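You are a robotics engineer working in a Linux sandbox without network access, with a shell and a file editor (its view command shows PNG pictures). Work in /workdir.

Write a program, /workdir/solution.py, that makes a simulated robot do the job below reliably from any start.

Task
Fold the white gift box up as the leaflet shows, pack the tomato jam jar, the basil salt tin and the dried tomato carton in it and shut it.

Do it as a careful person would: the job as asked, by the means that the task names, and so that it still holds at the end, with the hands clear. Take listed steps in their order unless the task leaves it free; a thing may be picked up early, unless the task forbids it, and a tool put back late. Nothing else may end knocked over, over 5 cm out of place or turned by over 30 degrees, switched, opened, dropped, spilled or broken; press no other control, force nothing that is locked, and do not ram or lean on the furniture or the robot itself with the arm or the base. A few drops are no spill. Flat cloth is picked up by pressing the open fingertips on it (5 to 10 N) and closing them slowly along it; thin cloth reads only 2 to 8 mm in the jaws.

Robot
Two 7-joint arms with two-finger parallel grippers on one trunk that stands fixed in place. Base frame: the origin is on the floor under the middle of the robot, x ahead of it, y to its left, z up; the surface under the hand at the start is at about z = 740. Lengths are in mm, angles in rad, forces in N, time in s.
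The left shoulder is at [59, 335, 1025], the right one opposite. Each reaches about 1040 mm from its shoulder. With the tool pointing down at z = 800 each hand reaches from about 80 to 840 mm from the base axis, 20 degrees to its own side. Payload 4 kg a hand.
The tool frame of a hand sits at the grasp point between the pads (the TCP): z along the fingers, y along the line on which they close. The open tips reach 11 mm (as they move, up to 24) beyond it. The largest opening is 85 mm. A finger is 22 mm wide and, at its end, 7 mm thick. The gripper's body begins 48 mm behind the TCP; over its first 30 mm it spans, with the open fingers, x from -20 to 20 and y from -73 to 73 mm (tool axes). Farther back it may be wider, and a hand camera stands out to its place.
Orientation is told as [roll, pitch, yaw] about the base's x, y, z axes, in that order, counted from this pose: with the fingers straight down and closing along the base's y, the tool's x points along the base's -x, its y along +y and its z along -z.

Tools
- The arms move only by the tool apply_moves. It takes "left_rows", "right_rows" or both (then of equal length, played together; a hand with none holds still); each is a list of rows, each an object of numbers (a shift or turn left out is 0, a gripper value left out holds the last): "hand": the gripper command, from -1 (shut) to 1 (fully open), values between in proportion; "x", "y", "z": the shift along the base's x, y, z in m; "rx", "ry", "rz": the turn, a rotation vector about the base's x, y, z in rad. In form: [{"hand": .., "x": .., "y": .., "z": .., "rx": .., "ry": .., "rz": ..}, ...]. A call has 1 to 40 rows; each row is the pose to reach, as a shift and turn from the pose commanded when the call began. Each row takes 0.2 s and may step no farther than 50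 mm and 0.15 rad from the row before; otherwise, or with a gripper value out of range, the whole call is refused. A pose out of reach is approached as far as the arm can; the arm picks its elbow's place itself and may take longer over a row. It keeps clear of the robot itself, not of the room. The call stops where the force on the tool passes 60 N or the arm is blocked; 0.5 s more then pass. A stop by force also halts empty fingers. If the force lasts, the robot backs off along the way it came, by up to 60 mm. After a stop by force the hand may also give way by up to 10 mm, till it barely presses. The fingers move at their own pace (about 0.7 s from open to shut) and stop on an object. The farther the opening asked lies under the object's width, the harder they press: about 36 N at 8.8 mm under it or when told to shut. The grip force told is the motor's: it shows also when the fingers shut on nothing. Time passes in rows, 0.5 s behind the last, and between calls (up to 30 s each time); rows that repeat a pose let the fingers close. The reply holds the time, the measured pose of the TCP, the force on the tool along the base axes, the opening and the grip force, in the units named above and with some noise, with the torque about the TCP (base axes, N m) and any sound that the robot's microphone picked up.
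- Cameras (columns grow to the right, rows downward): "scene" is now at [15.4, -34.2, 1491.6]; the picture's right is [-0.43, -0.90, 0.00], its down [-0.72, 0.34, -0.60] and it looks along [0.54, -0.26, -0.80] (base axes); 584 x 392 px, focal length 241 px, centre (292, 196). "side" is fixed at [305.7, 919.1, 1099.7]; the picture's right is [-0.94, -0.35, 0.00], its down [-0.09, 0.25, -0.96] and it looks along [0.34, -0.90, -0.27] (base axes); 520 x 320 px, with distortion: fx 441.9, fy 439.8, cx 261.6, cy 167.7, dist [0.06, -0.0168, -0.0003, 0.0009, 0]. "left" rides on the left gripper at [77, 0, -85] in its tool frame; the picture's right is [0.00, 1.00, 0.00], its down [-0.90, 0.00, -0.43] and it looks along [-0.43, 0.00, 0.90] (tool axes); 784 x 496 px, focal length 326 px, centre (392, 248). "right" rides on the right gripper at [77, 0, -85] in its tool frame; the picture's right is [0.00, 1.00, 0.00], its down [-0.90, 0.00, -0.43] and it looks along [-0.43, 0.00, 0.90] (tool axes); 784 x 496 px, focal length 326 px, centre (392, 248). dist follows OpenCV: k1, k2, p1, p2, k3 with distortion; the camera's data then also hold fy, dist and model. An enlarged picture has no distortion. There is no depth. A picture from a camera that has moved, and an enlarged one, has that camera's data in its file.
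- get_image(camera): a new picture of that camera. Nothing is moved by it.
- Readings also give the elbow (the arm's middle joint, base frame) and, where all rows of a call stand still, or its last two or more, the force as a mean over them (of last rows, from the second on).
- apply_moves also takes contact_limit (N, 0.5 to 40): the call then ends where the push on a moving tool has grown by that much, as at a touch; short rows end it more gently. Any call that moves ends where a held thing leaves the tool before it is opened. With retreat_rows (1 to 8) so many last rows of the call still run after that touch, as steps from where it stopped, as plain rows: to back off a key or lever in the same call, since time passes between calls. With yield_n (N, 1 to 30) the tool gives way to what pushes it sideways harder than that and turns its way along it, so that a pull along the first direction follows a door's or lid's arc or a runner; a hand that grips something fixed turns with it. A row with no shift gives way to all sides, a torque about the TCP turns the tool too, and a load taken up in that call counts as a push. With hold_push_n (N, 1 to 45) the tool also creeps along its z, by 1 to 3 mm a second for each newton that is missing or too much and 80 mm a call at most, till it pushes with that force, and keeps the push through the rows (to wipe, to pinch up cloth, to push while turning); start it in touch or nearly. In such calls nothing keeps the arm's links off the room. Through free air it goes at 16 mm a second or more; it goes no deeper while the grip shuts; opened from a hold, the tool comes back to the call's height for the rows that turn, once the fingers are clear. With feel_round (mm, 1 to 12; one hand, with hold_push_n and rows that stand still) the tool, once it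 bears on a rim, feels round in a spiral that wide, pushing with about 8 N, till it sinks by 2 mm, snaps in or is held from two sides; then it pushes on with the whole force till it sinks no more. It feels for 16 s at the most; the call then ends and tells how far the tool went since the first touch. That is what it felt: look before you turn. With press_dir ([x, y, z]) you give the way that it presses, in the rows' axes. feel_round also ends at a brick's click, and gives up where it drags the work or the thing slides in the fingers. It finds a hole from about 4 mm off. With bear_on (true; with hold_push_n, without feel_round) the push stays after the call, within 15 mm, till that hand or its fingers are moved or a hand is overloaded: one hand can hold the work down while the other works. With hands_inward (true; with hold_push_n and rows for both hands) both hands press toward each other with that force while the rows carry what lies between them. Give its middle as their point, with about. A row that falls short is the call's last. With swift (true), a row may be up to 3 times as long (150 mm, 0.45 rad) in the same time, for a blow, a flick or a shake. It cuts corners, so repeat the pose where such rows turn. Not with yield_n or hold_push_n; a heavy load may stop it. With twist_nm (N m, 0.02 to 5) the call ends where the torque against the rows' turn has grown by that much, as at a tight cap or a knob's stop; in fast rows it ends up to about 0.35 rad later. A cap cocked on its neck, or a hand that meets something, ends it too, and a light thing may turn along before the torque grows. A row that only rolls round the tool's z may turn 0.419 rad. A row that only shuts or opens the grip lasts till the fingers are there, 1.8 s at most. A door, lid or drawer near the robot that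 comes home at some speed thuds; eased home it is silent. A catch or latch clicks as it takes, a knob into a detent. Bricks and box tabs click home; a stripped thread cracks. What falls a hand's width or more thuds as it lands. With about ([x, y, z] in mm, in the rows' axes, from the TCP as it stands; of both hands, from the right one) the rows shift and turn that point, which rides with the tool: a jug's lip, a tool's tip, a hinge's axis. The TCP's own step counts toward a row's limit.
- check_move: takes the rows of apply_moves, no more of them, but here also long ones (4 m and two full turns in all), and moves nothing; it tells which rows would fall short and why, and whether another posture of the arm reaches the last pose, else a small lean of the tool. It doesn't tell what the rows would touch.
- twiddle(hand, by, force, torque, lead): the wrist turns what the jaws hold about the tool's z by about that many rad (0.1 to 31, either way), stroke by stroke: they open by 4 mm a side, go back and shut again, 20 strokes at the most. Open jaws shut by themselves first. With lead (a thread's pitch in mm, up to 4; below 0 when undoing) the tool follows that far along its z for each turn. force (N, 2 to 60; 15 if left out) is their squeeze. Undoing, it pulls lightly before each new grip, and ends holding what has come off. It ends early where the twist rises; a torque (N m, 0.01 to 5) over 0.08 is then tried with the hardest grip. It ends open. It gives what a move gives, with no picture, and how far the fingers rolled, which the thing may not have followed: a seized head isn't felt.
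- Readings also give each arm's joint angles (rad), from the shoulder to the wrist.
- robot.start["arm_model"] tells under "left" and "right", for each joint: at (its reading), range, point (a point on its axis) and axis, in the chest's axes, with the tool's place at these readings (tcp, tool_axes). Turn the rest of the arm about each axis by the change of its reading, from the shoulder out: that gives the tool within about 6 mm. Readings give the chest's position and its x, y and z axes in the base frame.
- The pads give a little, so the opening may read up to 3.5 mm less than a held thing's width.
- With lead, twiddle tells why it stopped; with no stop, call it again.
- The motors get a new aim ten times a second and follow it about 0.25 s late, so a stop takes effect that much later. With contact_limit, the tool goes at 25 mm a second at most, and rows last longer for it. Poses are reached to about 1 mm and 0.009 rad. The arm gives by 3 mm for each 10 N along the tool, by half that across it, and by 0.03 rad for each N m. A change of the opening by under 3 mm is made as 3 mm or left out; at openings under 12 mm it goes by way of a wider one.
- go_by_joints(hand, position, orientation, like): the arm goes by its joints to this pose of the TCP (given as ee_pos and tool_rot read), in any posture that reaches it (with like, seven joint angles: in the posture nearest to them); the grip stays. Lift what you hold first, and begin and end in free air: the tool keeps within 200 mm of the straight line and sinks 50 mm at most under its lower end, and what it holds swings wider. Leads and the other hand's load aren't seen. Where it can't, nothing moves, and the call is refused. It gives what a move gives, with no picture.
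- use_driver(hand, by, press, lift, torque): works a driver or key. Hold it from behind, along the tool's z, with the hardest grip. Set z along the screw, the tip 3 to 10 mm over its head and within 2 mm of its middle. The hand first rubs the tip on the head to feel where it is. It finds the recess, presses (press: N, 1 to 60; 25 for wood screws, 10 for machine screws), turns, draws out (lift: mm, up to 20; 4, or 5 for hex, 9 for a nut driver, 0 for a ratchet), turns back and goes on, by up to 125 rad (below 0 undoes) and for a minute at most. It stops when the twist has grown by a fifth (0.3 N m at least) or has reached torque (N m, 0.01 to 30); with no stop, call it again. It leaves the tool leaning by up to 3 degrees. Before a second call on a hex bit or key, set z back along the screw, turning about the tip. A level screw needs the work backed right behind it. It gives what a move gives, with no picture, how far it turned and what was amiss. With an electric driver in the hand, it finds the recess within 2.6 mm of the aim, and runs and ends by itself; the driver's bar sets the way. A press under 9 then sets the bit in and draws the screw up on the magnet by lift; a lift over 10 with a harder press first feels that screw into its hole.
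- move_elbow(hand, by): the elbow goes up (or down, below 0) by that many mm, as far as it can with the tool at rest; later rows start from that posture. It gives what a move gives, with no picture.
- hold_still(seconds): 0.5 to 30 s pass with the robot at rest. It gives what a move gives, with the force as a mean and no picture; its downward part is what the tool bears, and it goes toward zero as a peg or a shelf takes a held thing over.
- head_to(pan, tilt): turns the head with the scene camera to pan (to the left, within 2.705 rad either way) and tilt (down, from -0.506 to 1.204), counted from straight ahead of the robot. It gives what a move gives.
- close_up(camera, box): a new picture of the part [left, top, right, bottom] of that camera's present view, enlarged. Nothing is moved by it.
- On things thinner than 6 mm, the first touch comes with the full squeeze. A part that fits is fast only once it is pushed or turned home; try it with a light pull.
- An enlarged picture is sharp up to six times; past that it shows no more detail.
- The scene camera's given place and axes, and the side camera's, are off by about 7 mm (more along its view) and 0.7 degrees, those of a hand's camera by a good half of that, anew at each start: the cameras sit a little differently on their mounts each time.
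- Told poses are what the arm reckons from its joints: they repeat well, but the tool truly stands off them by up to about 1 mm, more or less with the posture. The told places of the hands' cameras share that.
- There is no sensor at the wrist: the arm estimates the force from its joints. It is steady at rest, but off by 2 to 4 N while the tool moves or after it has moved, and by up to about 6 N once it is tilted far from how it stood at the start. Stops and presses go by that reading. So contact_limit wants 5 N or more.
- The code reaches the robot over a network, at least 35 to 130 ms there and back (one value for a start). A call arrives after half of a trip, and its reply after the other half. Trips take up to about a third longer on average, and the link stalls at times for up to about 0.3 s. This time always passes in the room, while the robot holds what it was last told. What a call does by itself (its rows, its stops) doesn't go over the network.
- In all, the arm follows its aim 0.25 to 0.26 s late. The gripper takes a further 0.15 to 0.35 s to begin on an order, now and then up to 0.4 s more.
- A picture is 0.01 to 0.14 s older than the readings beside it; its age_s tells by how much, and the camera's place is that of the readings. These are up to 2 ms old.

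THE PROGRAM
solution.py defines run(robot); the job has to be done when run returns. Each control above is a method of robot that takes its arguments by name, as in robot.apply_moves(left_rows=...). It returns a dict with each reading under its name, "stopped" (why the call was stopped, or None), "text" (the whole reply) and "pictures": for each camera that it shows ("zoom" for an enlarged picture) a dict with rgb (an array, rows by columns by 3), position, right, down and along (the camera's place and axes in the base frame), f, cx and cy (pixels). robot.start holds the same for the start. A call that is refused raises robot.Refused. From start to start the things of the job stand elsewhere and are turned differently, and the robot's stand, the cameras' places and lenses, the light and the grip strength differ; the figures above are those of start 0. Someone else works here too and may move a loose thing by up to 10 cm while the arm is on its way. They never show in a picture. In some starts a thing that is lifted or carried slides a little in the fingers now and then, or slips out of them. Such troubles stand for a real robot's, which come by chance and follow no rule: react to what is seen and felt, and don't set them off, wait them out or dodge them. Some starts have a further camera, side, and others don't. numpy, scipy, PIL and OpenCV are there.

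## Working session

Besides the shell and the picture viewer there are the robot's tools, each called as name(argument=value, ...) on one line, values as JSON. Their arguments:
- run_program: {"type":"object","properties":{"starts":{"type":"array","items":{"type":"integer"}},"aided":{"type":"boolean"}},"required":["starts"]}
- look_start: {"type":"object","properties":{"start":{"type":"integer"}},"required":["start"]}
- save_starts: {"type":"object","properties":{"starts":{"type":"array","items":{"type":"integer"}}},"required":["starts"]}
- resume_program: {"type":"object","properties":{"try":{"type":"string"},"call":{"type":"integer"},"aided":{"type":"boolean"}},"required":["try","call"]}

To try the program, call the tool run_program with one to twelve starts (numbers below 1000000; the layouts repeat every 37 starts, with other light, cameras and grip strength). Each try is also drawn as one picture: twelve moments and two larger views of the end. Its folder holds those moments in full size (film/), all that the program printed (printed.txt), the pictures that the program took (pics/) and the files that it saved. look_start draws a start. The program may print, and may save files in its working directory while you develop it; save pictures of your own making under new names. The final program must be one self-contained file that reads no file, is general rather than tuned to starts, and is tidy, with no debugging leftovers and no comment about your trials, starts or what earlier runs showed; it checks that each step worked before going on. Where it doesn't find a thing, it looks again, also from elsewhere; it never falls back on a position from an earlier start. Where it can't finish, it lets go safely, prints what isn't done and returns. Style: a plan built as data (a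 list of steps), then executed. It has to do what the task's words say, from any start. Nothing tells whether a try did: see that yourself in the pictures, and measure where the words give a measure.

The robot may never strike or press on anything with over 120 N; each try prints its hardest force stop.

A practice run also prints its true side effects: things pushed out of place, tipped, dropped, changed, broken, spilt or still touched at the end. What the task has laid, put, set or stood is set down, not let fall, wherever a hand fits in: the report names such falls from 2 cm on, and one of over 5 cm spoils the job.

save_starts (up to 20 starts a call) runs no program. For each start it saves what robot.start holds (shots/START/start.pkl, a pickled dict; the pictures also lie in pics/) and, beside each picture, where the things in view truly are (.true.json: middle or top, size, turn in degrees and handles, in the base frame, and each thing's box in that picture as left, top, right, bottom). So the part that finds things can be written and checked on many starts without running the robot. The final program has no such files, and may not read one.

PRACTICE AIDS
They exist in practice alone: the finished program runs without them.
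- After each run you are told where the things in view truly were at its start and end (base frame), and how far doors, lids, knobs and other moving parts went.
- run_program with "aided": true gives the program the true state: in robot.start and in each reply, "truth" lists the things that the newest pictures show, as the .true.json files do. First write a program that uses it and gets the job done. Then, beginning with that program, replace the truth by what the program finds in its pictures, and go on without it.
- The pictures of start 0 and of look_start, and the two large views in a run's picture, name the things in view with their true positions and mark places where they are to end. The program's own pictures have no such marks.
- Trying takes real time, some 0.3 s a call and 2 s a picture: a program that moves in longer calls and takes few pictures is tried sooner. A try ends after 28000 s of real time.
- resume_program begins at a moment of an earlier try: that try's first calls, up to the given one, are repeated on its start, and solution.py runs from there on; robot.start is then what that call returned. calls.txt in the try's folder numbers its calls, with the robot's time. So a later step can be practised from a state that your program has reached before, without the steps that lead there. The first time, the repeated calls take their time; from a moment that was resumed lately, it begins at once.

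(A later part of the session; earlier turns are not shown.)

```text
truly, parts that move: white gift box back wall turns from 90 (shut) to 0 (open) degrees: -0 at the start, -1.3 to 90.6 on the way, 88 at the end; white gift box lid turns from 90 (shut) to 0 (open) degrees: 0 at the start, -1.1 to 92.3 on the way, 92.3 at the end; white gift box left back ear turns from 90 (shut) to 0 (open) degrees: 0 at the start, -72.3 to 172 on the way, 91.7 at the end; white gift box left lid wing turns from 90 (shut) to 0 (open) degrees: 0 at the start, 0 to 172 on the way, 92.6 at the end; white gift box right back ear turns from 90 (shut) to 0 (open) degrees: 0 at the start, -75 to 172 on the way, 89.4 at the end; white gift box right lid wing turns from 90 (shut) to 0 (open) degrees: 0 at the start, 0 to 172 on the way, 91.9 at the end; white gift box left side turns from 90 (shut) to 0 (open) degrees: 0 at the start, 0 to 159.9 on the way, 89.9 at the end; white gift box lid flap turns from 90 (shut) to 0 (open) degrees: 0 at the start, -0.1 to 106.5 on the way, 87.5 at the end
The box is folded, packed and shut.

start 2237: the program ran to its end; ended at 805 s after 420 calls; force stops 0; side effects: none; picture: runs/074_start2237/film.png
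truly, at the start (base frame, mm): white gift box middle [574.0, 177.0, 741.0], turned -21.0 degrees; tomato jam jar middle [454.0, -69.0, 759.0], turned 174.0 degrees; white gift box inside top [574.0, 179.0, 743.0], turned -21.0 degrees; basil salt tin middle [658.0, -190.0, 753.0], turned 83.0 degrees; dried tomato carton middle [795.0, -207.0, 753.0], turned -150.0 degrees; white gift box left back ear middle [509.0, 315.0, 741.0], turned to 0.0 degrees (shut 90.0, open 0.0); white gift box back wall middle [612.0, 276.0, 741.0], turned to -0.0 degrees (shut 90.0, open 0.0); white gift box left side middle [471.0, 217.0, 741.0], turned to 0.0 degrees (shut 90.0, open 0.0); white gift box left lid wing middle [556.0, 409.0, 741.0], turned to 0.0 degrees (shut 90.0, open 0.0); white gift box lid middle [649.0, 369.0, 741.0], turned to 0.0 degrees (shut 90.0, open 0.0); white gift box right back ear middle [715.0, 235.0, 741.0], turned to 0.0 degrees (shut 90.0, open 0.0); white gift box right lid wing middle [743.0, 336.0, 741.0], turned to 0.0 degrees (shut 90.0, open 0.0); white gift box right side middle [677.0, 137.0, 741.0], turned to 0.0 degrees (shut 90.0, open 0.0); white gift box lid flap middle [684.0, 459.0, 741.0], turned to 0.0 degrees (shut 90.0, open 0.0); white gift box front wall middle [535.0, 79.0, 741.0], turned to -0.0 degrees (shut 90.0, open 0.0); white gift box left front ear middle [432.0, 117.0, 741.0], turned to -0.0 degrees (shut 90.0, open 0.0)
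truly, at the end (base frame, mm): white gift box middle [549.0, 169.0, 741.0], turned 90.0 degrees; tomato jam jar middle [565.0, 206.0, 762.0], turned -150.0 degrees; white gift box inside top [548.0, 169.0, 743.0], turned 90.0 degrees; basil salt tin middle [565.0, 133.0, 756.0], turned 141.0 degrees; dried tomato carton middle [502.0, 169.0, 756.0], turned -90.0 degrees; white gift box left lid wing middle [545.0, 88.0, 770.0], turned to 92.7 degrees (shut 90.0, open 0.0); white gift box right lid wing middle [545.0, 250.0, 770.0], turned to 92.2 degrees (shut 90.0, open 0.0); white gift box left side middle [549.0, 82.0, 766.0], turned to 89.6 degrees (shut 90.0, open 0.0); white gift box right side middle [549.0, 256.0, 766.0], turned to 89.3 degrees (shut 90.0, open 0.0); white gift box lid middle [542.0, 169.0, 788.0], turned to 93.4 degrees (shut 90.0, open 0.0); white gift box left back ear middle [471.0, 109.0, 766.0], turned to 90.2 degrees (shut 90.0, open 0.0); white gift box right back ear middle [471.0, 229.0, 766.0], turned to 90.2 degrees (shut 90.0, open 0.0); white gift box right front ear middle [628.0, 226.0, 766.0], turned to 89.6 degrees (shut 90.0, open 0.0); white gift box left front ear middle [628.0, 111.0, 766.0], turned to 89.6 degrees (shut 90.0, open 0.0); white gift box wall top middle [628.0, 169.0, 790.0], turned to 82.0 degrees (shut 90.0, open 0.0); white gift box lid flap middle [619.0, 169.0, 767.0], turned to 86.3 degrees (shut 90.0, open 0.0)
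truly, parts that move: white gift box left back ear turns from 90 (shut) to 0 (open) degrees: 0 at the start, -71.1 to 172 on the way, 90.2 at the end; white gift box back wall turns from 90 (shut) to 0 (open) degrees: -0 at the start, -1.2 to 90.5 on the way, 87.5 at the end; white gift box left side turns from 90 (shut) to 0 (open) degrees: 0 at the start, 0 to 159.8 on the way, 89.6 at the end; white gift box left lid wing turns from 90 (shut) to 0 (open) degrees: 0 at the start, 0 to 172 on the way, 92.7 at the end; white gift box lid turns from 90 (shut) to 0 (open) degrees: 0 at the start, -1.1 to 93.4 on the way, 93.4 at the end; white gift box right back ear turns from 90 (shut) to 0 (open) degrees: 0 at the start, -76.4 to 172 on the way, 90.2 at the end; white gift box right lid wing turns from 90 (shut) to 0 (open) degrees: 0 at the start, 0 to 172 on the way, 92.2 at the end; white gift box right side turns from 90 (shut) to 0 (open) degrees: 0 at the start, 0 to 160.8 on the way, 89.3 at the end
The box is folded, packed and shut.

start 2238: the program ran to its end; ended at 888 s after 503 calls; force stops 0; side effects: none; picture: runs/074_start2238/film.png
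truly, at the start (base frame, mm): white gift box middle [581.0, 55.0, 741.0], turned -2.0 degrees; tomato jam jar middle [760.0, -284.0, 759.0], turned -63.0 degrees; white gift box inside top [581.0, 56.0, 743.0], turned -2.0 degrees; basil salt tin middle [473.0, -240.0, 753.0], turned -10.0 degrees; dried tomato carton middle [798.0, -113.0, 753.0], turned -173.0 degrees; white gift box left back ear middle [475.0, 164.0, 741.0], turned to 0.0 degrees (shut 90.0, open 0.0); white gift box back wall middle [586.0, 160.0, 741.0], turned to -0.0 degrees (shut 90.0, open 0.0); white gift box left lid wing middle [490.0, 268.0, 741.0], turned to 0.0 degrees (shut 90.0, open 0.0); white gift box left side middle [470.0, 59.0, 741.0], turned to 0.0 degrees (shut 90.0, open 0.0); white gift box lid middle [590.0, 261.0, 741.0], turned to 0.0 degrees (shut 90.0, open 0.0); white gift box right back ear middle [696.0, 155.0, 741.0], turned to 0.0 degrees (shut 90.0, open 0.0); white gift box right lid wing middle [690.0, 259.0, 741.0], turned to 0.0 degrees (shut 90.0, open 0.0); white gift box right side middle [692.0, 50.0, 741.0], turned to 0.0 degrees (shut 90.0, open 0.0); white gift box lid flap middle [594.0, 356.0, 741.0], turned to 0.0 degrees (shut 90.0, open 0.0); white gift box inner wall middle [574.0, -105.0, 741.0], turned to 0.0 degrees (shut 90.0, open 0.0); white gift box left front ear middle [466.0, -48.0, 741.0], turned to -0.0 degrees (shut 90.0, open 0.0)
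truly, at the end (base frame, mm): white gift box middle [550.0, 168.0, 741.0], turned 90.0 degrees; tomato jam jar middle [566.0, 208.0, 762.0], turned 42.0 degrees; white gift box inside top [548.0, 168.0, 743.0], turned 90.0 degrees; basil salt tin middle [567.0, 136.0, 756.0], turned 40.0 degrees; dried tomato carton middle [504.0, 173.0, 756.0], turned -91.0 degrees; white gift box left lid wing middle [545.0, 87.0, 771.0], turned to 92.8 degrees (shut 90.0, open 0.0); white gift box right lid wing middle [546.0, 249.0, 771.0], turned to 92.5 degrees (shut 90.0, open 0.0); white gift box left side middle [549.0, 81.0, 766.0], turned to 89.8 degrees (shut 90.0, open 0.0); white gift box right side middle [550.0, 255.0, 766.0], turned to 89.2 degrees (shut 90.0, open 0.0); white gift box lid middle [543.0, 168.0, 789.0], turned to 92.9 degrees (shut 90.0, open 0.0); white gift box left back ear middle [471.0, 109.0, 766.0], turned to 89.8 degrees (shut 90.0, open 0.0); white gift box right back ear middle [472.0, 228.0, 766.0], turned to 89.9 degrees (shut 90.0, open 0.0); white gift box left front ear middle [628.0, 110.0, 766.0], turned to 89.6 degrees (shut 90.0, open 0.0); white gift box wall top middle [628.0, 168.0, 790.0], turned to 85.0 degrees (shut 90.0, open 0.0); white gift box right front ear middle [628.0, 225.0, 766.0], turned to 89.6 degrees (shut 90.0, open 0.0); white gift box lid flap middle [620.0, 168.0, 769.0], turned to 86.7 degrees (shut 90.0, open 0.0)
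truly, parts that move: white gift box left back ear turns from 90 (shut) to 0 (open) degrees: 0 at the start, -72.8 to 172 on the way, 89.8 at the end; white gift box back wall turns from 90 (shut) to 0 (open) degrees: -0 at the start, -2.4 to 90.5 on the way, 87.4 at the end; white gift box left lid wing turns from 90 (shut) to 0 (open) degrees: 0 at the start, 0 to 172 on the way, 92.8 at the end; white gift box left side turns from 90 (shut) to 0 (open) degrees: 0 at the start, 0 to 160 on the way, 89.8 at the end; white gift box lid turns from 90 (shut) to 0 (open) degrees: 0 at the start, -1.2 to 92.9 on the way, 92.9 at the end; white gift box right back ear turns from 90 (shut) to 0 (open) degrees: 0 at the start, -76.8 to 172 on the way, 89.9 at the end; white gift box right lid wing turns from 90 (shut) to 0 (open) degrees: 0 at the start, 0 to 172 on the way, 92.5 at the end; white gift box right side turns from 90 (shut) to 0 (open) degrees: 0 at the start, 0 to 160.9 on the way, 89.2 at the end
  ! 355 carry:1231 stopped in row 4 (right hand): the held thing left the tool; the commanded pose is now the measured one
pack the basil salt tin: stopped in row 4 (right hand): the held thing left the tool; the commanded pose is now the measured one
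pack the basil salt tin: the basil salt tin isn't between the fingers
  ! 447 pick:1205 stopped in row 4 (right hand): the held thing left the tool; the commanded pose is now the measured one
  ! 452 pick:1205 stopped in row 4 (right hand): the held thing left the tool; the commanded pose is now the measured one
The box is folded, packed and shut.

start 2240: the program ran to its end; ended at 800 s after 417 calls; force stops 0; side effects: none; picture: runs/074_start2240/film.png
truly, at the start (base frame, mm): white gift box middle [660.0, 128.0, 741.0], turned 62.0 degrees; tomato jam jar middle [530.0, -51.0, 759.0], turned -7.0 degrees; white gift box inside top [659.0, 129.0, 743.0], turned 62.0 degrees; basil salt tin middle [632.0, -79.0, 753.0], turned -153.0 degrees; dried tomato carton middle [690.0, -184.0, 753.0], turned 37.0 degrees; white gift box back wall middle [566.0, 177.0, 741.0], turned to -0.0 degrees (shut 90.0, open 0.0); white gift box lid middle [477.0, 223.0, 741.0], turned to 0.0 degrees (shut 90.0, open 0.0); white gift box left lid wing middle [428.0, 136.0, 741.0], turned to 0.0 degrees (shut 90.0, open 0.0); white gift box left back ear middle [516.0, 79.0, 741.0], turned to 0.0 degrees (shut 90.0, open 0.0); white gift box right lid wing middle [521.0, 314.0, 741.0], turned to 0.0 degrees (shut 90.0, open 0.0); white gift box right back ear middle [618.0, 274.0, 741.0], turned to 0.0 degrees (shut 90.0, open 0.0); white gift box lid flap middle [392.0, 268.0, 741.0], turned to 0.0 degrees (shut 90.0, open 0.0); white gift box left side middle [609.0, 30.0, 741.0], turned to 0.0 degrees (shut 90.0, open 0.0); white gift box right side middle [711.0, 226.0, 741.0], turned to 0.0 degrees (shut 90.0, open 0.0); white gift box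 front wall middle [754.0, 79.0, 741.0], turned to -0.0 degrees (shut 90.0, open 0.0); white gift box left front ear middle [704.0, -20.0, 741.0], turned to -0.0 degrees (shut 90.0, open 0.0)
truly, at the end (base frame, mm): white gift box middle [549.0, 169.0, 741.0], turned 90.0 degrees; tomato jam jar middle [563.0, 206.0, 762.0], turned 32.0 degrees; white gift box inside top [548.0, 169.0, 743.0], turned 90.0 degrees; basil salt tin middle [565.0, 134.0, 756.0], turned -106.0 degrees; dried tomato carton middle [501.0, 169.0, 756.0], turned 91.0 degrees; white gift box left lid wing middle [546.0, 88.0, 769.0], turned to 92.7 degrees (shut 90.0, open 0.0); white gift box right lid wing middle [546.0, 250.0, 769.0], turned to 93.0 degrees (shut 90.0, open 0.0); white gift box left side middle [549.0, 83.0, 766.0], turned to 90.0 degrees (shut 90.0, open 0.0); white gift box right side middle [549.0, 256.0, 766.0], turned to 89.3 degrees (shut 90.0, open 0.0); white gift box lid middle [543.0, 169.0, 788.0], turned to 92.6 degrees (shut 90.0, open 0.0); white gift box left back ear middle [471.0, 110.0, 765.0], turned to 90.3 degrees (shut 90.0, open 0.0); white gift box right back ear middle [471.0, 229.0, 766.0], turned to 89.5 degrees (shut 90.0, open 0.0); white gift box right front ear middle [628.0, 227.0, 766.0], turned to 89.6 degrees (shut 90.0, open 0.0); white gift box left front ear middle [628.0, 112.0, 766.0], turned to 89.6 degrees (shut 90.0, open 0.0); white gift box wall top middle [628.0, 169.0, 790.0], turned to 81.4 degrees (shut 90.0, open 0.0); white gift box lid flap middle [620.0, 169.0, 767.0], turned to 87.3 degrees (shut 90.0, open 0.0)
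truly, parts that move: white gift box back wall turns from 90 (shut) to 0 (open) degrees: -0 at the start, -1.3 to 90.5 on the way, 88.6 at the end; white gift box lid turns from 90 (shut) to 0 (open) degrees: 0 at the start, -1.1 to 92.6 on the way, 92.6 at the end; white gift box left lid wing turns from 90 (shut) to 0 (open) degrees: 0 at the start, 0 to 172 on the way, 92.7 at the end; white gift box left back ear turns from 90 (shut) to 0 (open) degrees: 0 at the start, -69.3 to 172 on the way, 90.3 at the end; white gift box right lid wing turns from 90 (shut) to 0 (open) degrees: 0 at the start, 0 to 172 on the way, 93 at the end; white gift box right back ear turns from 90 (shut) to 0 (open) degrees: 0 at the start, -76.7 to 170.3 on the way, 89.5 at the end; white gift box lid flap turns from 90 (shut) to 0 (open) degrees: 0 at the start, 0 to 107.3 on the way, 87.3 at the end; white gift box left side turns from 90 (shut) to 0 (open) degrees: 0 at the start, 0 to 159.3 on the way, 90 at the end
The box is folded, packed and shut.

start 2242: the program ran to its end; ended at 744 s after 390 calls; force stops 0; side effects: none; picture: runs/074_start2242/film.png
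truly, at the start (base frame, mm): white gift box middle [514.0, 148.0, 741.0], turned 70.0 degrees; tomato jam jar middle [493.0, -69.0, 759.0], turned 128.0 degrees; white gift box inside top [513.0, 149.0, 743.0], turned 70.0 degrees; basil salt tin middle [588.0, -240.0, 753.0], turned -107.0 degrees; dried tomato carton middle [739.0, -123.0, 753.0], turned -153.0 degrees; white gift box right side middle [551.0, 252.0, 741.0], turned to 0.0 degrees (shut 90.0, open 0.0); white gift box right back ear middle [452.0, 288.0, 741.0], turned to 0.0 degrees (shut 90.0, open 0.0); white gift box right front ear middle [653.0, 216.0, 741.0], turned to -0.0 degrees (shut 90.0, open 0.0); white gift box back wall middle [415.0, 184.0, 741.0], turned to -0.0 degrees (shut 90.0, open 0.0); white gift box front wall middle [614.0, 113.0, 741.0], turned to -0.0 degrees (shut 90.0, open 0.0); white gift box right lid wing middle [351.0, 313.0, 741.0], turned to 0.0 degrees (shut 90.0, open 0.0); white gift box wall top middle [640.0, 103.0, 741.0], turned to -0.0 degrees (shut 90.0, open 0.0); white gift box inner wall middle [665.0, 94.0, 741.0], turned to 0.0 degrees (shut 90.0, open 0.0); white gift box lid middle [320.0, 218.0, 741.0], turned to 0.0 degrees (shut 90.0, open 0.0); white gift box left side middle [477.0, 44.0, 741.0], turned to 0.0 degrees (shut 90.0, open 0.0); white gift box left back ear middle [378.0, 80.0, 741.0], turned to 0.0 degrees (shut 90.0, open 0.0)
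truly, at the end (base frame, mm): white gift box middle [549.0, 169.0, 741.0], turned 90.0 degrees; tomato jam jar middle [565.0, 208.0, 762.0], turned 167.0 degrees; white gift box inside top [548.0, 169.0, 743.0], turned 90.0 degrees; basil salt tin middle [565.0, 137.0, 756.0], turned -28.0 degrees; dried tomato carton middle [502.0, 172.0, 756.0], turned -90.0 degrees; white gift box left lid wing middle [546.0, 88.0, 771.0], turned to 92.6 degrees (shut 90.0, open 0.0); white gift box right lid wing middle [545.0, 250.0, 771.0], turned to 92.3 degrees (shut 90.0, open 0.0); white gift box left side middle [550.0, 83.0, 766.0], turned to 89.7 degrees (shut 90.0, open 0.0); white gift box right side middle [549.0, 256.0, 766.0], turned to 89.2 degrees (shut 90.0, open 0.0); white gift box lid middle [542.0, 169.0, 789.0], turned to 92.8 degrees (shut 90.0, open 0.0); white gift box left back ear middle [472.0, 109.0, 766.0], turned to 89.8 degrees (shut 90.0, open 0.0); white gift box right back ear middle [471.0, 229.0, 766.0], turned to 89.8 degrees (shut 90.0, open 0.0); white gift box right front ear middle [628.0, 227.0, 766.0], turned to 89.6 degrees (shut 90.0, open 0.0); white gift box left front ear middle [628.0, 112.0, 766.0], turned to 89.6 degrees (shut 90.0, open 0.0); white gift box wall top middle [628.0, 170.0, 790.0], turned to 80.9 degrees (shut 90.0, open 0.0); white gift box lid flap middle [620.0, 170.0, 769.0], turned to 86.8 degrees (shut 90.0, open 0.0)
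truly, parts that move: white gift box right side turns from 90 (shut) to 0 (open) degrees: 0 at the start, 0 to 160.3 on the way, 89.2 at the end; white gift box right back ear turns from 90 (shut) to 0 (open) degrees: 0 at the start, -74 to 171.9 on the way, 89.8 at the end; white gift box right front ear turns from 90 (shut) to 0 (open) degrees: -0 at the start, -74 to 166.3 on the way, 89.6 at the end; white gift box back wall turns from 90 (shut) to 0 (open) degrees: -0 at the start, -0 to 90.5 on the way, 87.4 at the end; white gift box front wall turns from 90 (shut) to 0 (open) degrees: -0 at the start, -0.1 to 90.5 on the way, 89.5 at the end; white gift box right lid wing turns from 90 (shut) to 0 (open) degrees: 0 at the start, 0 to 172 on the way, 92.3 at the end; white gift box wall top turns from 90 (shut) to 0 (open) degrees: -0 at the start, -0 to 85 on the way, 80.9 at the end; white gift box inner wall turns from 90 (shut) to 0 (open) degrees: 0 at the start, 0 to 112.5 on the way, 98.1 at the end
The box is folded, packed and shut.
```

```bash
cd /workdir; cp -r src dev/src_074; cd runs; for d in 074_*; do echo -n "$d: "; grep -vE " x[01]( |$)" $d/steps.txt | sed -E 's/^[0-9]+ t=[0-9]+ //; s/  look.*//' | tr '\n' ';'; echo; done; for d in 074_start2223 074_start2238; do grep -A200 "== pack the tomato" $d/moves.txt | grep -E "pick|carry|set_down|==|back_off" | sed 's/L\[[^]]*\] e[0-9.]* f\[[^]]*\] //; s/box[0-9,]*//' | cut -c1-130 | head -75; echo; done
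```

```text
074_start2223: the tomato jam jar x2;the basil salt tin x2;ried tomato carton x2;
074_start2225:  to the work place x3;
074_start2226:  to the work place x2;
074_start2228: 
074_start2230: 
074_start2232:  to the work place x6;
074_start2234:  to the work place x3;the tomato jam jar x2;
074_start2235: 
074_start2237:  to the work place x5;
074_start2238:  to the work place x6;the basil salt tin x3;
074_start2240:  up the right side x2;
074_start2242: 
== pack the tomato jam jar
284 t=546.9 pick:1192 R[-439.9,59.3,110.1] e0.7 f[1,-3,-1] o67.1/0 elb-285 
286 t=548.2 pick:1200 R[-442.0,34.7,65.6] e0.7 f[1,-1,0] o67.1/0 elb-285 
287 t=551.2 pick:1201 R[-440.3,21.7,15.6] e0.7 f[0,-3,0] o67.1/0 elb-290 
288 t=553.2 pick:1205 R[-440.0,21.8,15.8] e0.8 f[0,-3,0] o42.5/17 elb-290 
292 t=557.6 carry:1231 R[-439.5,22.0,60.8] e0.0 f[0,0,-1] o38.2/0 elb-285  stopped in row 4 (right hand): the held thing left the 
293 t=558.6 back_off:642 R[-439.8,21.7,60.8] e0.4 f[1,0,-2] o38.2/0 elb-285 
294 t=560.2 back_off:642 R[-439.8,21.7,60.8] e0.4 f[1,0,-2] o50.3/0 elb-285 
295 t=562.1 back_off:642 R[-442.1,35.0,109.1] e0.6 f[2,-1,-1] o50.3/0 elb-286 
308 t=580.6 pick:1192 R[-432.2,69.8,109.4] e0.9 f[0,1,-2] o67.1/0 elb-251 
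310 t=582.0 pick:1200 R[-436.1,33.2,65.1] e0.5 f[0,-2,0] o67.1/0 elb-243 
311 t=584.9 pick:1201 R[-440.2,20.7,14.9] e1.0 f[3,-1,0] o67.1/0 elb-242 
312 t=586.7 pick:1205 R[-439.5,20.6,15.4] e0.5 f[1,-3,-2] o42.1/16 elb-242 
316 t=591.3 carry:1231 R[-439.6,20.1,61.8] e0.7 f[1,-2,-3] o42.1/16 elb-245 
325 t=604.4 carry:1232 R[36.3,-16.5,81.5] e0.7 f[-1,0,0] o42.1/16 elb-109 
326 t=606.0 set_down:1214 R[36.1,-17.0,32.0] e0.5 f[1,0,0] o42.1/16 elb-104 
327 t=607.6 set_down:1215 R[35.9,-16.8,18.2] e0.7 f[1,-2,-3] o42.1/16 elb-103 
328 t=609.4 set_down:1217 R[36.0,-16.8,18.3] e0.6 f[1,-2,-2] o52.3/0 elb-103 
329 t=612.1 set_down:1218 R[-7.7,-17.1,108.9] e0.8 f[1,-2,0] o52.3/0 elb-144 
== pack the basil salt tin
339 t=630.6 pick:1192 R[-378.1,-176.0,100.3] e0.2 f[-1,0,0] o74.9/0 elb-299 
341 t=632.0 pick:1200 R[-366.0,-196.3,56.0] e0.5 f[0,-3,-1] o74.9/0 elb-290 
342 t=635.0 pick:1201 R[-359.1,-207.6,4.8] e1.2 f[0,0,1] o74.9/0 elb-284 
343 t=637.2 pick:1205 R[-359.3,-207.7,5.1] e0.9 f[-1,0,1] o50.3/20 elb-284 
347 t=641.7 carry:1231 R[-359.5,-208.1,51.5] e0.5 f[-1,0,-1] o50.3/20 elb-282 
350 t=646.0 carry:1232 R[-189.1,-16.3,51.5] e0.0 f[0,0,0] o47.2/0 elb-265  stopped in row 4 (right hand): the held thing left the 
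352 t=648.4 back_off:642 R[-189.2,-16.3,51.6] e0.2 f[-1,-2,2] o47.2/0 elb-242 
353 t=650.0 back_off:642 R[-189.3,-16.3,51.6] e0.2 f[-1,-2,2] o59.3/0 elb-242 
354 t=652.0 back_off:642 R[-201.9,-15.9,100.5] e0.7 f[1,0,0] o59.3/0 elb-257 
371 t=677.5 pick:1192 R[-229.3,10.6,100.5] e0.4 f[2,-3,-2] o75.3/0 elb-238 
374 t=679.7 pick:1192 R[-259.8,-31.9,100.5] e0.3 f[-1,0,-1] o75.3/0 elb-246 
376 t=681.0 pick:1200 R[-236.9,-52.1,56.9] e0.8 f[2,1,-1] o75.3/0 elb-222 
377 t=684.0 pick:1201 R[-227.4,-60.9,5.9] e0.7 f[0,0,0] o75.3/0 elb-210 
378 t=685.8 pick:1205 R[-227.5,-61.3,6.1] e0.4 f[0,0,0] o49.9/16 elb-210 
382 t=690.4 carry:1231 R[-227.3,-61.5,52.8] e0.9 f[2,3,-2] o49.9/16 elb-216 
383 t=695.1 carry:1232 R[-36.2,-16.6,72.4] e0.9 f[1,-1,0] o49.9/16 elb-153 
384 t=696.7 set_down:1214 R[-35.8,-16.6,22.9] e0.4 f[1,-2,0] o49.9/16 elb-146 
385 t=698.3 set_down:1215 R[-35.8,-16.9,9.2] e0.4 f[2,-1,-1] o49.9/16 elb-144 
386 t=700.1 set_down:1217 R[-35.7,-16.9,9.3] e0.4 f[2,-1,0] o60.1/0 elb-144 
387 t=702.0 set_down:1218 R[-80.0,-16.2,100.9] e1.1 f[1,-1,-3] o60.1/0 elb-188 
== pack the dried tomato carton
393 t=715.9 pick:1192 R[-265.5,-201.8,101.2] e0.9 f[-1,-2,0] o66.3/0 elb-165 
395 t=717.5 pick:1200 R[-273.4,-238.5,56.0] e1.0 f[0,-3,-2] o66.3/0 elb-171 
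396 t=720.4 pick:1201 R[-274.7,-252.4,6.5] e1.0 f[3,-1,0] o66.3/0 elb-171 
397 t=722.2 pick:1205 R[-274.7,-252.4,6.5] e1.0 f[3,-1,0] o41.3/0 elb-171 
401 t=727.2 pick:1208 R[-274.8,-252.5,6.6] e1.1 f[3,-1,0] o50.3/0 elb-171 
402 t=729.0 pick:1205 R[-274.8,-252.5,6.6] e1.1 f[2,-1,0] o41.3/0 elb-171 
406 t=733.9 pick:1208 R[-274.8,-252.4,6.6] e1.1 f[2,-1,0] o50.3/0 elb-171 
407 t=735.5 pick:1205 R[-274.8,-252.5,6.6] e1.1 f[2,-1,0] o40.6/0 elb-171 
411 t=740.5 pick:1208 R[-274.8,-252.5,6.6] e1.1 f[2,-1,0] o50.3/0 elb-171 
412 t=742.2 pick:1205 R[-274.8,-252.5,6.6] e1.1 f[3,-1,0] o40.6/0 elb-171 
416 t=747.4 pick:1208 R[-274.8,-252.5,6.6] e1.1 f[3,-1,0] o50.3/0 elb-171 
417 t=749.2 pick:1205 R[-274.8,-252.5,6.6] e1.1 f[3,-1,0] o39.4/0 elb-171 
421 t=754.2 pick:1208 R[-274.8,-252.5,6.6] e1.1 f[3,-1,0] o50.3/0 elb-171 
422 t=755.4 back_off:642 R[-275.7,-252.6,7.4] e1.2 f[1,0,0] o50.3/0 elb-172 
423 t=756.9 back_off:642 R[-275.3,-252.5,6.9] e0.6 f[1,0,0] o62.4/0 elb-171 
424 t=758.9 back_off:642 R[-273.9,-239.6,55.5] e0.8 f[0,-1,-1] o62.4/0 elb-172 
429 t=771.3 pick:1192 R[-268.9,-208.3,100.8] e0.8 f[-1,-2,0] o65.5/0 elb-171 
431 t=773.1 pick:1192 R[-287.7,-247.2,96.9] e0.8 f[1,-2,-1] o65.5/0 elb-176 
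433 t=774.5 pick:1200 R[-291.7,-280.7,55.4] e0.6 f[-2,-1,0] o65.5/0 elb-181 
434 t=777.5 pick:1201 R[-293.9,-298.9,7.3] e1.0 f[-1,-3,-1] o65.5/0 elb-184 
435 t=779.5 pick:1205 R[-294.0,-298.9,7.5] e1.1 f[-1,-3,-1] o41.3/2 elb-184 
439 t=784.1 carry:1231 R[-293.7,-299.4,53.5] e0.7 f[2,-1,-1] o41.3/1 elb-188 
448 t=796.9 carry:1232 R[-0.0,46.6,73.6] e1.1 f[1,0,-1] o41.3/1 elb-120 
449 t=798.5 set_down:1214 R[0.1,45.2,24.4] e1.1 f[1,-2,-2] o41.3/2 elb-113 
450 t=800.0 set_down:1215 R[0.2,45.6,10.3] e0.7 f[0,-1,1] o41.3/1 elb-110 
451 t=801.8 set_down:1217 R[0.2,45.6,10.3] e0.7 f[0,-1,1] o51.1/0 elb-110 
452 t=803.8 set_down:1218 R[-52.8,46.4,97.4] e1.3 f[2,-1,0] o51.1/0 elb-158 
== shut the lid

== pack the tomato jam jar
311 t=581.1 pick:1192 R[-432.5,-170.2,109.5] e0.6 f[-1,0,2] o67.5/0 elb-260 
313 t=582.4 pick:1200 R[-449.4,-196.4,64.6] e1.5 f[0,-1,2] o67.5/0 elb-269 
314 t=585.4 pick:1201 R[-453.6,-209.7,14.8] e0.7 f[-1,0,0] o67.5/0 elb-269 
315 t=587.6 pick:1205 R[-453.0,-209.7,15.1] e1.2 f[-1,-1,1] o42.2/14 elb-269 
319 t=592.2 carry:1231 R[-453.3,-208.8,60.8] e1.5 f[-1,-1,0] o42.2/14 elb-271 
328 t=604.9 carry:1232 R[36.8,-15.7,81.2] e1.3 f[-1,1,0] o42.2/14 elb-93 
329 t=606.5 set_down:1214 R[36.7,-16.5,31.6] e0.7 f[-2,0,0] o42.2/14 elb-84 
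330 t=608.1 set_down:1215 R[37.3,-16.3,18.2] e0.9 f[-2,1,0] o42.2/14 elb-83 
331 t=610.3 set_down:1217 R[37.3,-16.3,18.3] e0.9 f[-2,1,0] o51.5/0 elb-83 
332 t=612.2 set_down:1218 R[-7.1,-16.1,109.7] e0.9 f[0,1,2] o51.5/0 elb-123 
== pack the basil salt tin
342 t=630.1 pick:1192 R[-421.5,120.7,100.0] e1.3 f[-1,-1,1] o75.2/0 elb-278 
344 t=631.5 pick:1200 R[-412.1,92.2,55.2] e1.4 f[0,1,1] o75.2/0 elb-270 
345 t=634.5 pick:1201 R[-408.4,79.2,5.7] e1.5 f[-1,0,3] o75.2/0 elb-280 
346 t=636.3 pick:1205 R[-408.4,79.0,6.0] e1.3 f[-1,0,3] o50.6/5 elb-280 
350 t=641.3 pick:1208 R[-408.4,79.1,6.0] e1.4 f[-1,0,3] o58.9/0 elb-280 
351 t=643.9 pick:1205 R[-408.3,79.1,6.1] e1.5 f[-1,0,3] o50.6/20 elb-280 
355 t=648.6 carry:1231 R[-408.8,79.5,51.9] e0.0 f[0,-1,2] o46.7/0 elb-268  stopped in row 4 (right hand): the held thing left the 
356 t=649.5 back_off:642 R[-408.9,79.4,51.7] e0.2 f[0,-1,2] o46.7/0 elb-268 
357 t=651.1 back_off:642 R[-408.9,79.4,51.6] e0.3 f[0,-1,2] o58.9/0 elb-268 
358 t=653.1 back_off:642 R[-411.7,92.4,100.2] e0.1 f[0,-1,2] o58.9/0 elb-269 
372 t=671.8 pick:1192 R[-420.5,128.1,99.9] e0.9 f[0,-1,3] o74.9/0 elb-278 
374 t=673.1 pick:1200 R[-419.4,90.4,55.7] e0.5 f[0,0,1] o74.9/0 elb-275 
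375 t=676.1 pick:1201 R[-416.1,77.3,5.7] e0.2 f[-1,0,2] o74.9/0 elb-287 
376 t=677.9 pick:1205 R[-416.1,77.3,5.7] e0.2 f[-1,0,2] o47.7/0 elb-287 
380 t=682.9 pick:1208 R[-416.1,77.2,5.7] e0.2 f[-1,0,2] o58.9/0 elb-287 
381 t=684.7 pick:1205 R[-416.1,77.2,5.7] e0.2 f[-1,0,2] o45.4/0 elb-287 
385 t=689.7 pick:1208 R[-416.1,77.2,5.7] e0.2 f[-1,0,2] o58.9/0 elb-287 
386 t=691.5 pick:1205 R[-416.1,77.1,5.7] e0.2 f[-1,0,2] o43.5/0 elb-287 
390 t=696.5 pick:1208 R[-416.1,77.3,5.7] e0.2 f[-1,0,2] o58.9/0 elb-287 
391 t=697.7 back_off:642 R[-416.1,77.3,5.7] e0.0 f[-1,0,2] o58.9/0 elb-287 
392 t=699.3 back_off:642 R[-416.1,77.1,5.7] e0.1 f[-1,0,2] o70.7/0 elb-287 
393 t=701.3 back_off:642 R[-418.7,89.2,53.5] e0.8 f[0,0,1] o70.7/0 elb-271 
407 t=720.5 pick:1192 R[-425.5,120.6,100.4] e0.4 f[-1,-1,1] o75.5/0 elb-270 
410 t=722.8 pick:1192 R[-349.8,86.2,101.0] e0.6 f[-1,0,2] o75.5/0 elb-276 
412 t=724.1 pick:1200 R[-330.8,62.9,56.2] e0.6 f[-1,0,2] o75.5/0 elb-260 
413 t=727.1 pick:1201 R[-321.8,52.9,5.7] e0.7 f[-2,0,2] o75.5/0 elb-259 
414 t=733.3 pick:1205 R[-321.8,52.8,5.8] e0.7 f[-2,0,2] o50.6/4 elb-259 
418 t=738.3 pick:1208 R[-321.9,52.8,5.8] e0.7 f[-2,0,2] o58.9/0 elb-259 
419 t=740.9 pick:1205 R[-322.0,53.6,6.2] e0.4 f[-2,0,2] o50.6/19 elb-259 
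423 t=745.5 carry:1231 R[-321.9,52.9,51.9] e0.6 f[-1,0,0] o50.6/20 elb-249 
429 t=753.4 carry:1232 R[-35.2,-17.4,71.8] e0.5 f[-2,0,0] o50.6/20 elb-128 
430 t=754.9 set_down:1214 R[-35.2,-17.6,22.4] e0.8 f[-2,0,0] o50.6/20 elb-122 
431 t=756.5 set_down:1215 R[-35.1,-17.3,9.1] e0.5 f[-2,0,0] o50.6/19 elb-120 
432 t=758.5 set_down:1217 R[-35.1,-17.3,9.1] e0.5 f[-2,0,0] o60.2/0 elb-120 
433 t=760.5 set_down:1218 R[-78.6,-17.2,100.7] e0.9 f[-1,0,0] o60.2/0 elb-162 
== pack the dried tomato carton
443 t=777.9 pick:1192 R[-284.6,-200.9,100.7] e1.3 f[-1,-1,2] o65.9/0 elb-168 
445 t=779.4 pick:1200 R[-284.9,-234.8,56.4] e1.0 f[-1,-1,1] o65.9/0 elb-176 
446 t=782.4 pick:1201 R[-283.1,-247.8,5.8] e0.6 f[-1,0,2] o65.9/0 elb-175 
447 t=784.6 pick:1205 R[-283.0,-247.5,4.9] e0.0 f[-1,-1,2] o42.9/0 elb-175  stopped in row 4 (right hand): the held thing left the
451 t=789.2 pick:1208 R[-283.3,-247.5,6.3] e0.5 f[-1,0,2] o49.9/0 elb-176 
452 t=791.3 pick:1205 R[-283.3,-247.1,6.4] e0.0 f[-1,-1,1] o41.9/2 elb-176  stopped in row 4 (right hand): the held thing left the
456 t=796.0 carry:1231 R[-283.1,-247.8,52.3] e0.8 f[-1,1,0] o41.6/2 elb-180 
464 t=806.5 carry:1232 R[0.5,46.3,72.0] e0.4 f[-2,0,0] o41.6/1 elb-120 
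465 t=808.1 set_down:1214 R[0.2,46.4,22.3] e0.8 f[-1,1,0] o41.6/2 elb-111 
466 t=809.7 set_down:1215 R[0.9,46.2,9.0] e0.4 f[-1,1,1] o41.6/1 elb-108 
467 t=811.5 set_down:1217 R[0.9,46.3,9.0] e0.4 f[-2,1,0] o51.5/0 elb-108 
468 t=813.5 set_down:1218 R[-43.4,45.8,100.6] e0.2 f[-1,0,0] o51.5/0 elb-153 
== shut the lid
```

```bash
cd /workdir/runs; for d in 074_start2232 074_start2238 074_start2237; do echo $d; sed -n '/== find the blank/,/== check the hand/p' $d/moves.txt | grep look | cut -c1-70; done; grep -h "work place" 06[458]_*/steps.txt 074_*/steps.txt | grep -oE "x[0-9]" | sort | uniq -c; grep "right side" -A30 074_start2240/moves.txt | grep -E "lift_edge|press" | cut -c1-150 | head -14; cat ../src/d_goods.py
```

```text
074_start2232
  look 603,84,-32.5  err -0.6,1.7,-0.5 ag370/376
  look 572,132,7.1  err -0.9,2.5,0.1 ag337/345
  look 541,154,26.3  err 0.7,1.7,0.3 ag362/381
  look 517,164,42.7  err -0.1,2.8,-0.3 ag353/408
  look 504,168,55.3  err 0.2,2.6,0.3 ag429/450
  look 491,173,84.0  err -1.2,1.9,-0.0 ag479/515
  look 489,171,86.8  err -0.9,1.3,-0.2 ag460/499
074_start2238
  look 585,53,-2.4  err 4.3,-2.1,-0.4 ag327/332
  look 542,113,22.2  err 5.4,-2.6,0.2 ag334/374
  look 516,144,41.1  err 5.2,-1.5,0.1 ag387/409
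  look 501,156,55.4  err 4.4,-1.5,0.4 ag421/451
  look 493,169,80.9  err 3.6,-2.5,-0.1 ag491/531
  look 491,170,84.6  err 4.0,-2.6,-0.4 ag463/499
  look 489,171,87.2  err 3.0,-1.9,0.2 ag459/500
074_start2237
  look 574,175,-21.6  err 0.0,-1.9,-0.6 ag351/364
  look 549,181,13.6  err 1.3,-2.8,-0.4 ag342/360
  look 531,179,28.6  err 1.5,-1.8,-0.4 ag369/385
  look 512,177,43.4  err 1.0,-1.4,-0.6 ag371/415
  look 487,172,83.1  err -0.7,-1.7,0.1 ag490/530
  look 487,171,85.9  err -0.5,-1.8,-0.1 ag462/501
     25 x1
      7 x2
      7 x3
      4 x4
      3 x5
      2 x6
58 t=111.5 press:593 L[-0.1,0.8,7.0] e10.1 f[2,7,21] R[-155.2,1.0,12.7] e1.3 f[0,-1,1] elb-46 box490,181,87,0
59 t=113.0 press:599 L[-0.3,0.7,6.7] e19.7 f[12,11,38] R[-155.2,1.2,12.9] e1.4 f[0,-1,1] elb-46 box490,181,87,0
60 t=114.5 lift_edge:829 L[-0.7,0.3,6.5] e19.4 f[12,11,38] R[-154.7,1.3,0.7] e3.9 f[-2,2,7] elb-43 box490,180,87,0
61 t=116.5 lift_edge:831 L[-0.8,0.1,6.5] e19.4 f[13,11,38] R[-145.3,-0.1,1.2] e16.6 f[-22,3,15] elb-34 box490,180,87,0
62 t=117.8 lift_edge:839 L[-0.2,-0.4,6.7] e19.8 f[13,11,38] R[-145.0,-0.8,1.2] e21.4 f[-29,4,11] elb-31 box491,181,87,0
63 t=118.7 lift_edge:839 L[-0.1,-0.5,6.7] e19.8 f[13,10,38] R[-144.8,-1.0,1.2] e21.9 f[-28,3,10] elb-31 box491,181,87,0
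64 t=119.7 lift_edge:839 L[0.1,-0.7,6.7] e19.9 f[14,11,38] R[-144.6,-1.2,1.2] e22.3 f[-27,1,4] elb-31 box491,181,87,0
65 t=120.5 lift_edge:839 L[0.2,-0.8,6.7] e19.9 f[14,10,38] R[-144.6,-1.2,1.3] e23.2 f[-26,0,0] elb-30 box491,181,87,0
66 t=121.4 lift_edge:839 L[0.4,-0.6,6.6] e19.9 f[14,10,38] R[-144.3,-1.2,4.5] e23.2 f[-28,1,1] elb-31 box491,181,87,0 RS=4
67 t=122.2 lift_edge:841 L[0.6,-0.7,6.6] e19.9 f[14,10,38] R[-143.8,-1.4,6.0] e23.3 f[-28,2,0] elb-31 box491,181,87,0 RS=6
68 t=123.1 lift_edge:841 L[0.7,-0.8,6.6] e20.0 f[14,10,38] R[-143.7,-1.4,7.9] e23.9 f[-28,2,0] elb-31 box491,181,87,0 RS=8
69 t=124.0 lift_edge:841 L[1.3,-3.2,6.7] e20.5 f[13,5,36] R[-115.9,2.1,15.6] e3.3 f[5,1,2] elb-32 box493,184,87,0 RS=0
70 t=125.6 lift_edge:841 L[1.0,-3.3,6.6] e20.3 f[14,7,38] R[-118.6,0.4,16.2] e0.9 f[-1,-2,1] elb-33 box493,184,87,0
71 t=126.4 lift_edge:841 L[0.9,-3.3,6.6] e20.3 f[14,7,38] R[-118.6,1.0,18.4] e1.5 f[1,-2,1] elb-33 box493,184,87,0


# ---------------------------------------------------------------- the goods

def drum(radius, low, high):
    return vec(*[(radius * cos(a), radius * sin(a), z) for a in range(0, 360, 15) for z in (low, high)])


def ramp(values, zero, one):
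    return np.clip((values - zero) / (one - zero), 0, 1)


@dataclass(eq=False)
class Good:
    """A thing to pack, with its spot in the box.

    Its solid is the part that has its colour, told by how much greener and bluer it is than the table.
    The jaws are asked to go under its width by one squeeze after the other, until they hold it with force N.
    """
    name: str
    width: float
    length: float
    height: float
    solid: np.ndarray
    colour: Callable
    spot: tuple
    squeezes: tuple
    force: float

    @property
    def oblong(self):
        return self.length > self.width


TIN = Good("basil salt tin", 51, 51, 26, drum(25.5, 0, 26),
           lambda green, blue: 0.6 * ramp(green, 0.08, 0.2) + 0.4 * ramp(green, 0.28, 0.38),
           spot=(-36, -17), squeezes=(3.5, 5, 7), force=8)
JAR = Good("tomato jam jar", 43, 43, 39, drum(20, 33, 39),
           lambda green, blue: ramp(green - blue, 0.07, 0.19) * ramp(np.abs(blue + 0.29), 0.26, 0.18) * ramp(green, -0.11, -0.05),
           spot=(36, -17), squeezes=(5, 7, 9), force=8)
CARTON = Good("dried tomato carton", 42, 70, 26, vec(*[(x, y, z) for x in (-35, 35) for y in (-21, 21) for z in (0, 26)]),
              lambda green, blue: ramp(blue, -0.3, -0.5) * ramp(green, -0.3, -0.15),
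              spot=(0, 46), squeezes=(1, 1.3, 1.7, 2.1, 2.6), force=0.4)
GOODS = (JAR, TIN, CARTON)


def colour_layer(good, view):
    tint = view.tint - view.wood
    wood = ((np.abs(tint) < (0.08, 0.12)).all(-1) & view.free).astype(np.float32)
    tint = tint - cv2.blur(tint * wood[..., None], (91, 91)) / (cv2.blur(wood, (91, 91))[..., None] + 0.02)
    return (good.colour(tint[..., 0], tint[..., 1]) * view.free).astype(np.float32)


def slide_silhouette(good, view, layer, place, floor):
    """Shift the good's silhouette over the picture to where its colour fills it and ends at it."""
    middle = vec(place[0], place[1], floor + good.solid[:, 2].mean())
    pixel = view.project(middle)
    corners = view.project(good.solid @ turn("z", place[2]).T + vec(place[0], place[1], floor)) - pixel
    size = np.abs(corners).max()
    half, slack, band = int(1.3 * size) + 3, int(size) + 2, 2 * max(2, round(size / 7)) + 1
    solid = np.zeros((2 * half + 1,) * 2, np.uint8)
    cv2.fillConvexPoly(solid, cv2.convexHull(np.round((corners + half) * 16).astype(np.int32)), 1, shift=4)
    disc = cv2.getStructuringElement(cv2.MORPH_ELLIPSE, (band, band))
    rim, around = solid - cv2.erode(solid, disc), cv2.dilate(solid, disc) - solid
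    stencil = (0.6 * rim / rim.sum() + 0.4 * solid / solid.sum() - around / around.sum()).astype(np.float32)
    patch = cv2.getRectSubPix(layer, (2 * (half + slack) + 1,) * 2, tuple(pixel))
    _, score, _, shift = cv2.minMaxLoc(cv2.matchTemplate(patch, stencil, cv2.TM_CCORR))
    return score, vec(*view.on_level(pixel + shift - slack, middle[2])[:2], place[2])


def find_good(good, view, floor=TABLE):
    """Where the picture shows the good standing upright, as (x, y, yaw), or None. On card, only strong colour counts."""
    layer = colour_layer(good, view)
    if floor > TABLE:
        layer = ramp(layer, 0.6, 1)
    _, _, stats, centres = cv2.connectedComponentsWithStats((cv2.blur(layer, (2, 2)) > 0.8).astype(np.uint8))
    best, place = 0.42, None
    for area, centre in zip(stats[1:, cv2.CC_STAT_AREA], centres[1:]):
        x, y, z = seed = view.on_level(centre, floor + good.solid[:, 2].mean())
        scale = (seed - view.eye()) @ view.axes[2] / view.f
        if not (scale > 0.2 and 250 < x < 1080 and -470 < y < 450 and 80 < area * scale ** 2 < 15000):
            continue
        tried = vec(x, y, 0)
        for turns in (range(0, 180, 12), range(-9, 10, 3)) if good.oblong else ([0], [0]):
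            score, tried = max((slide_silhouette(good, view, layer, tried + vec(0, 0, a), floor) for a in turns), key=lambda r: r[0])
        if score > best:
            best, place = score, tried
    return place
```

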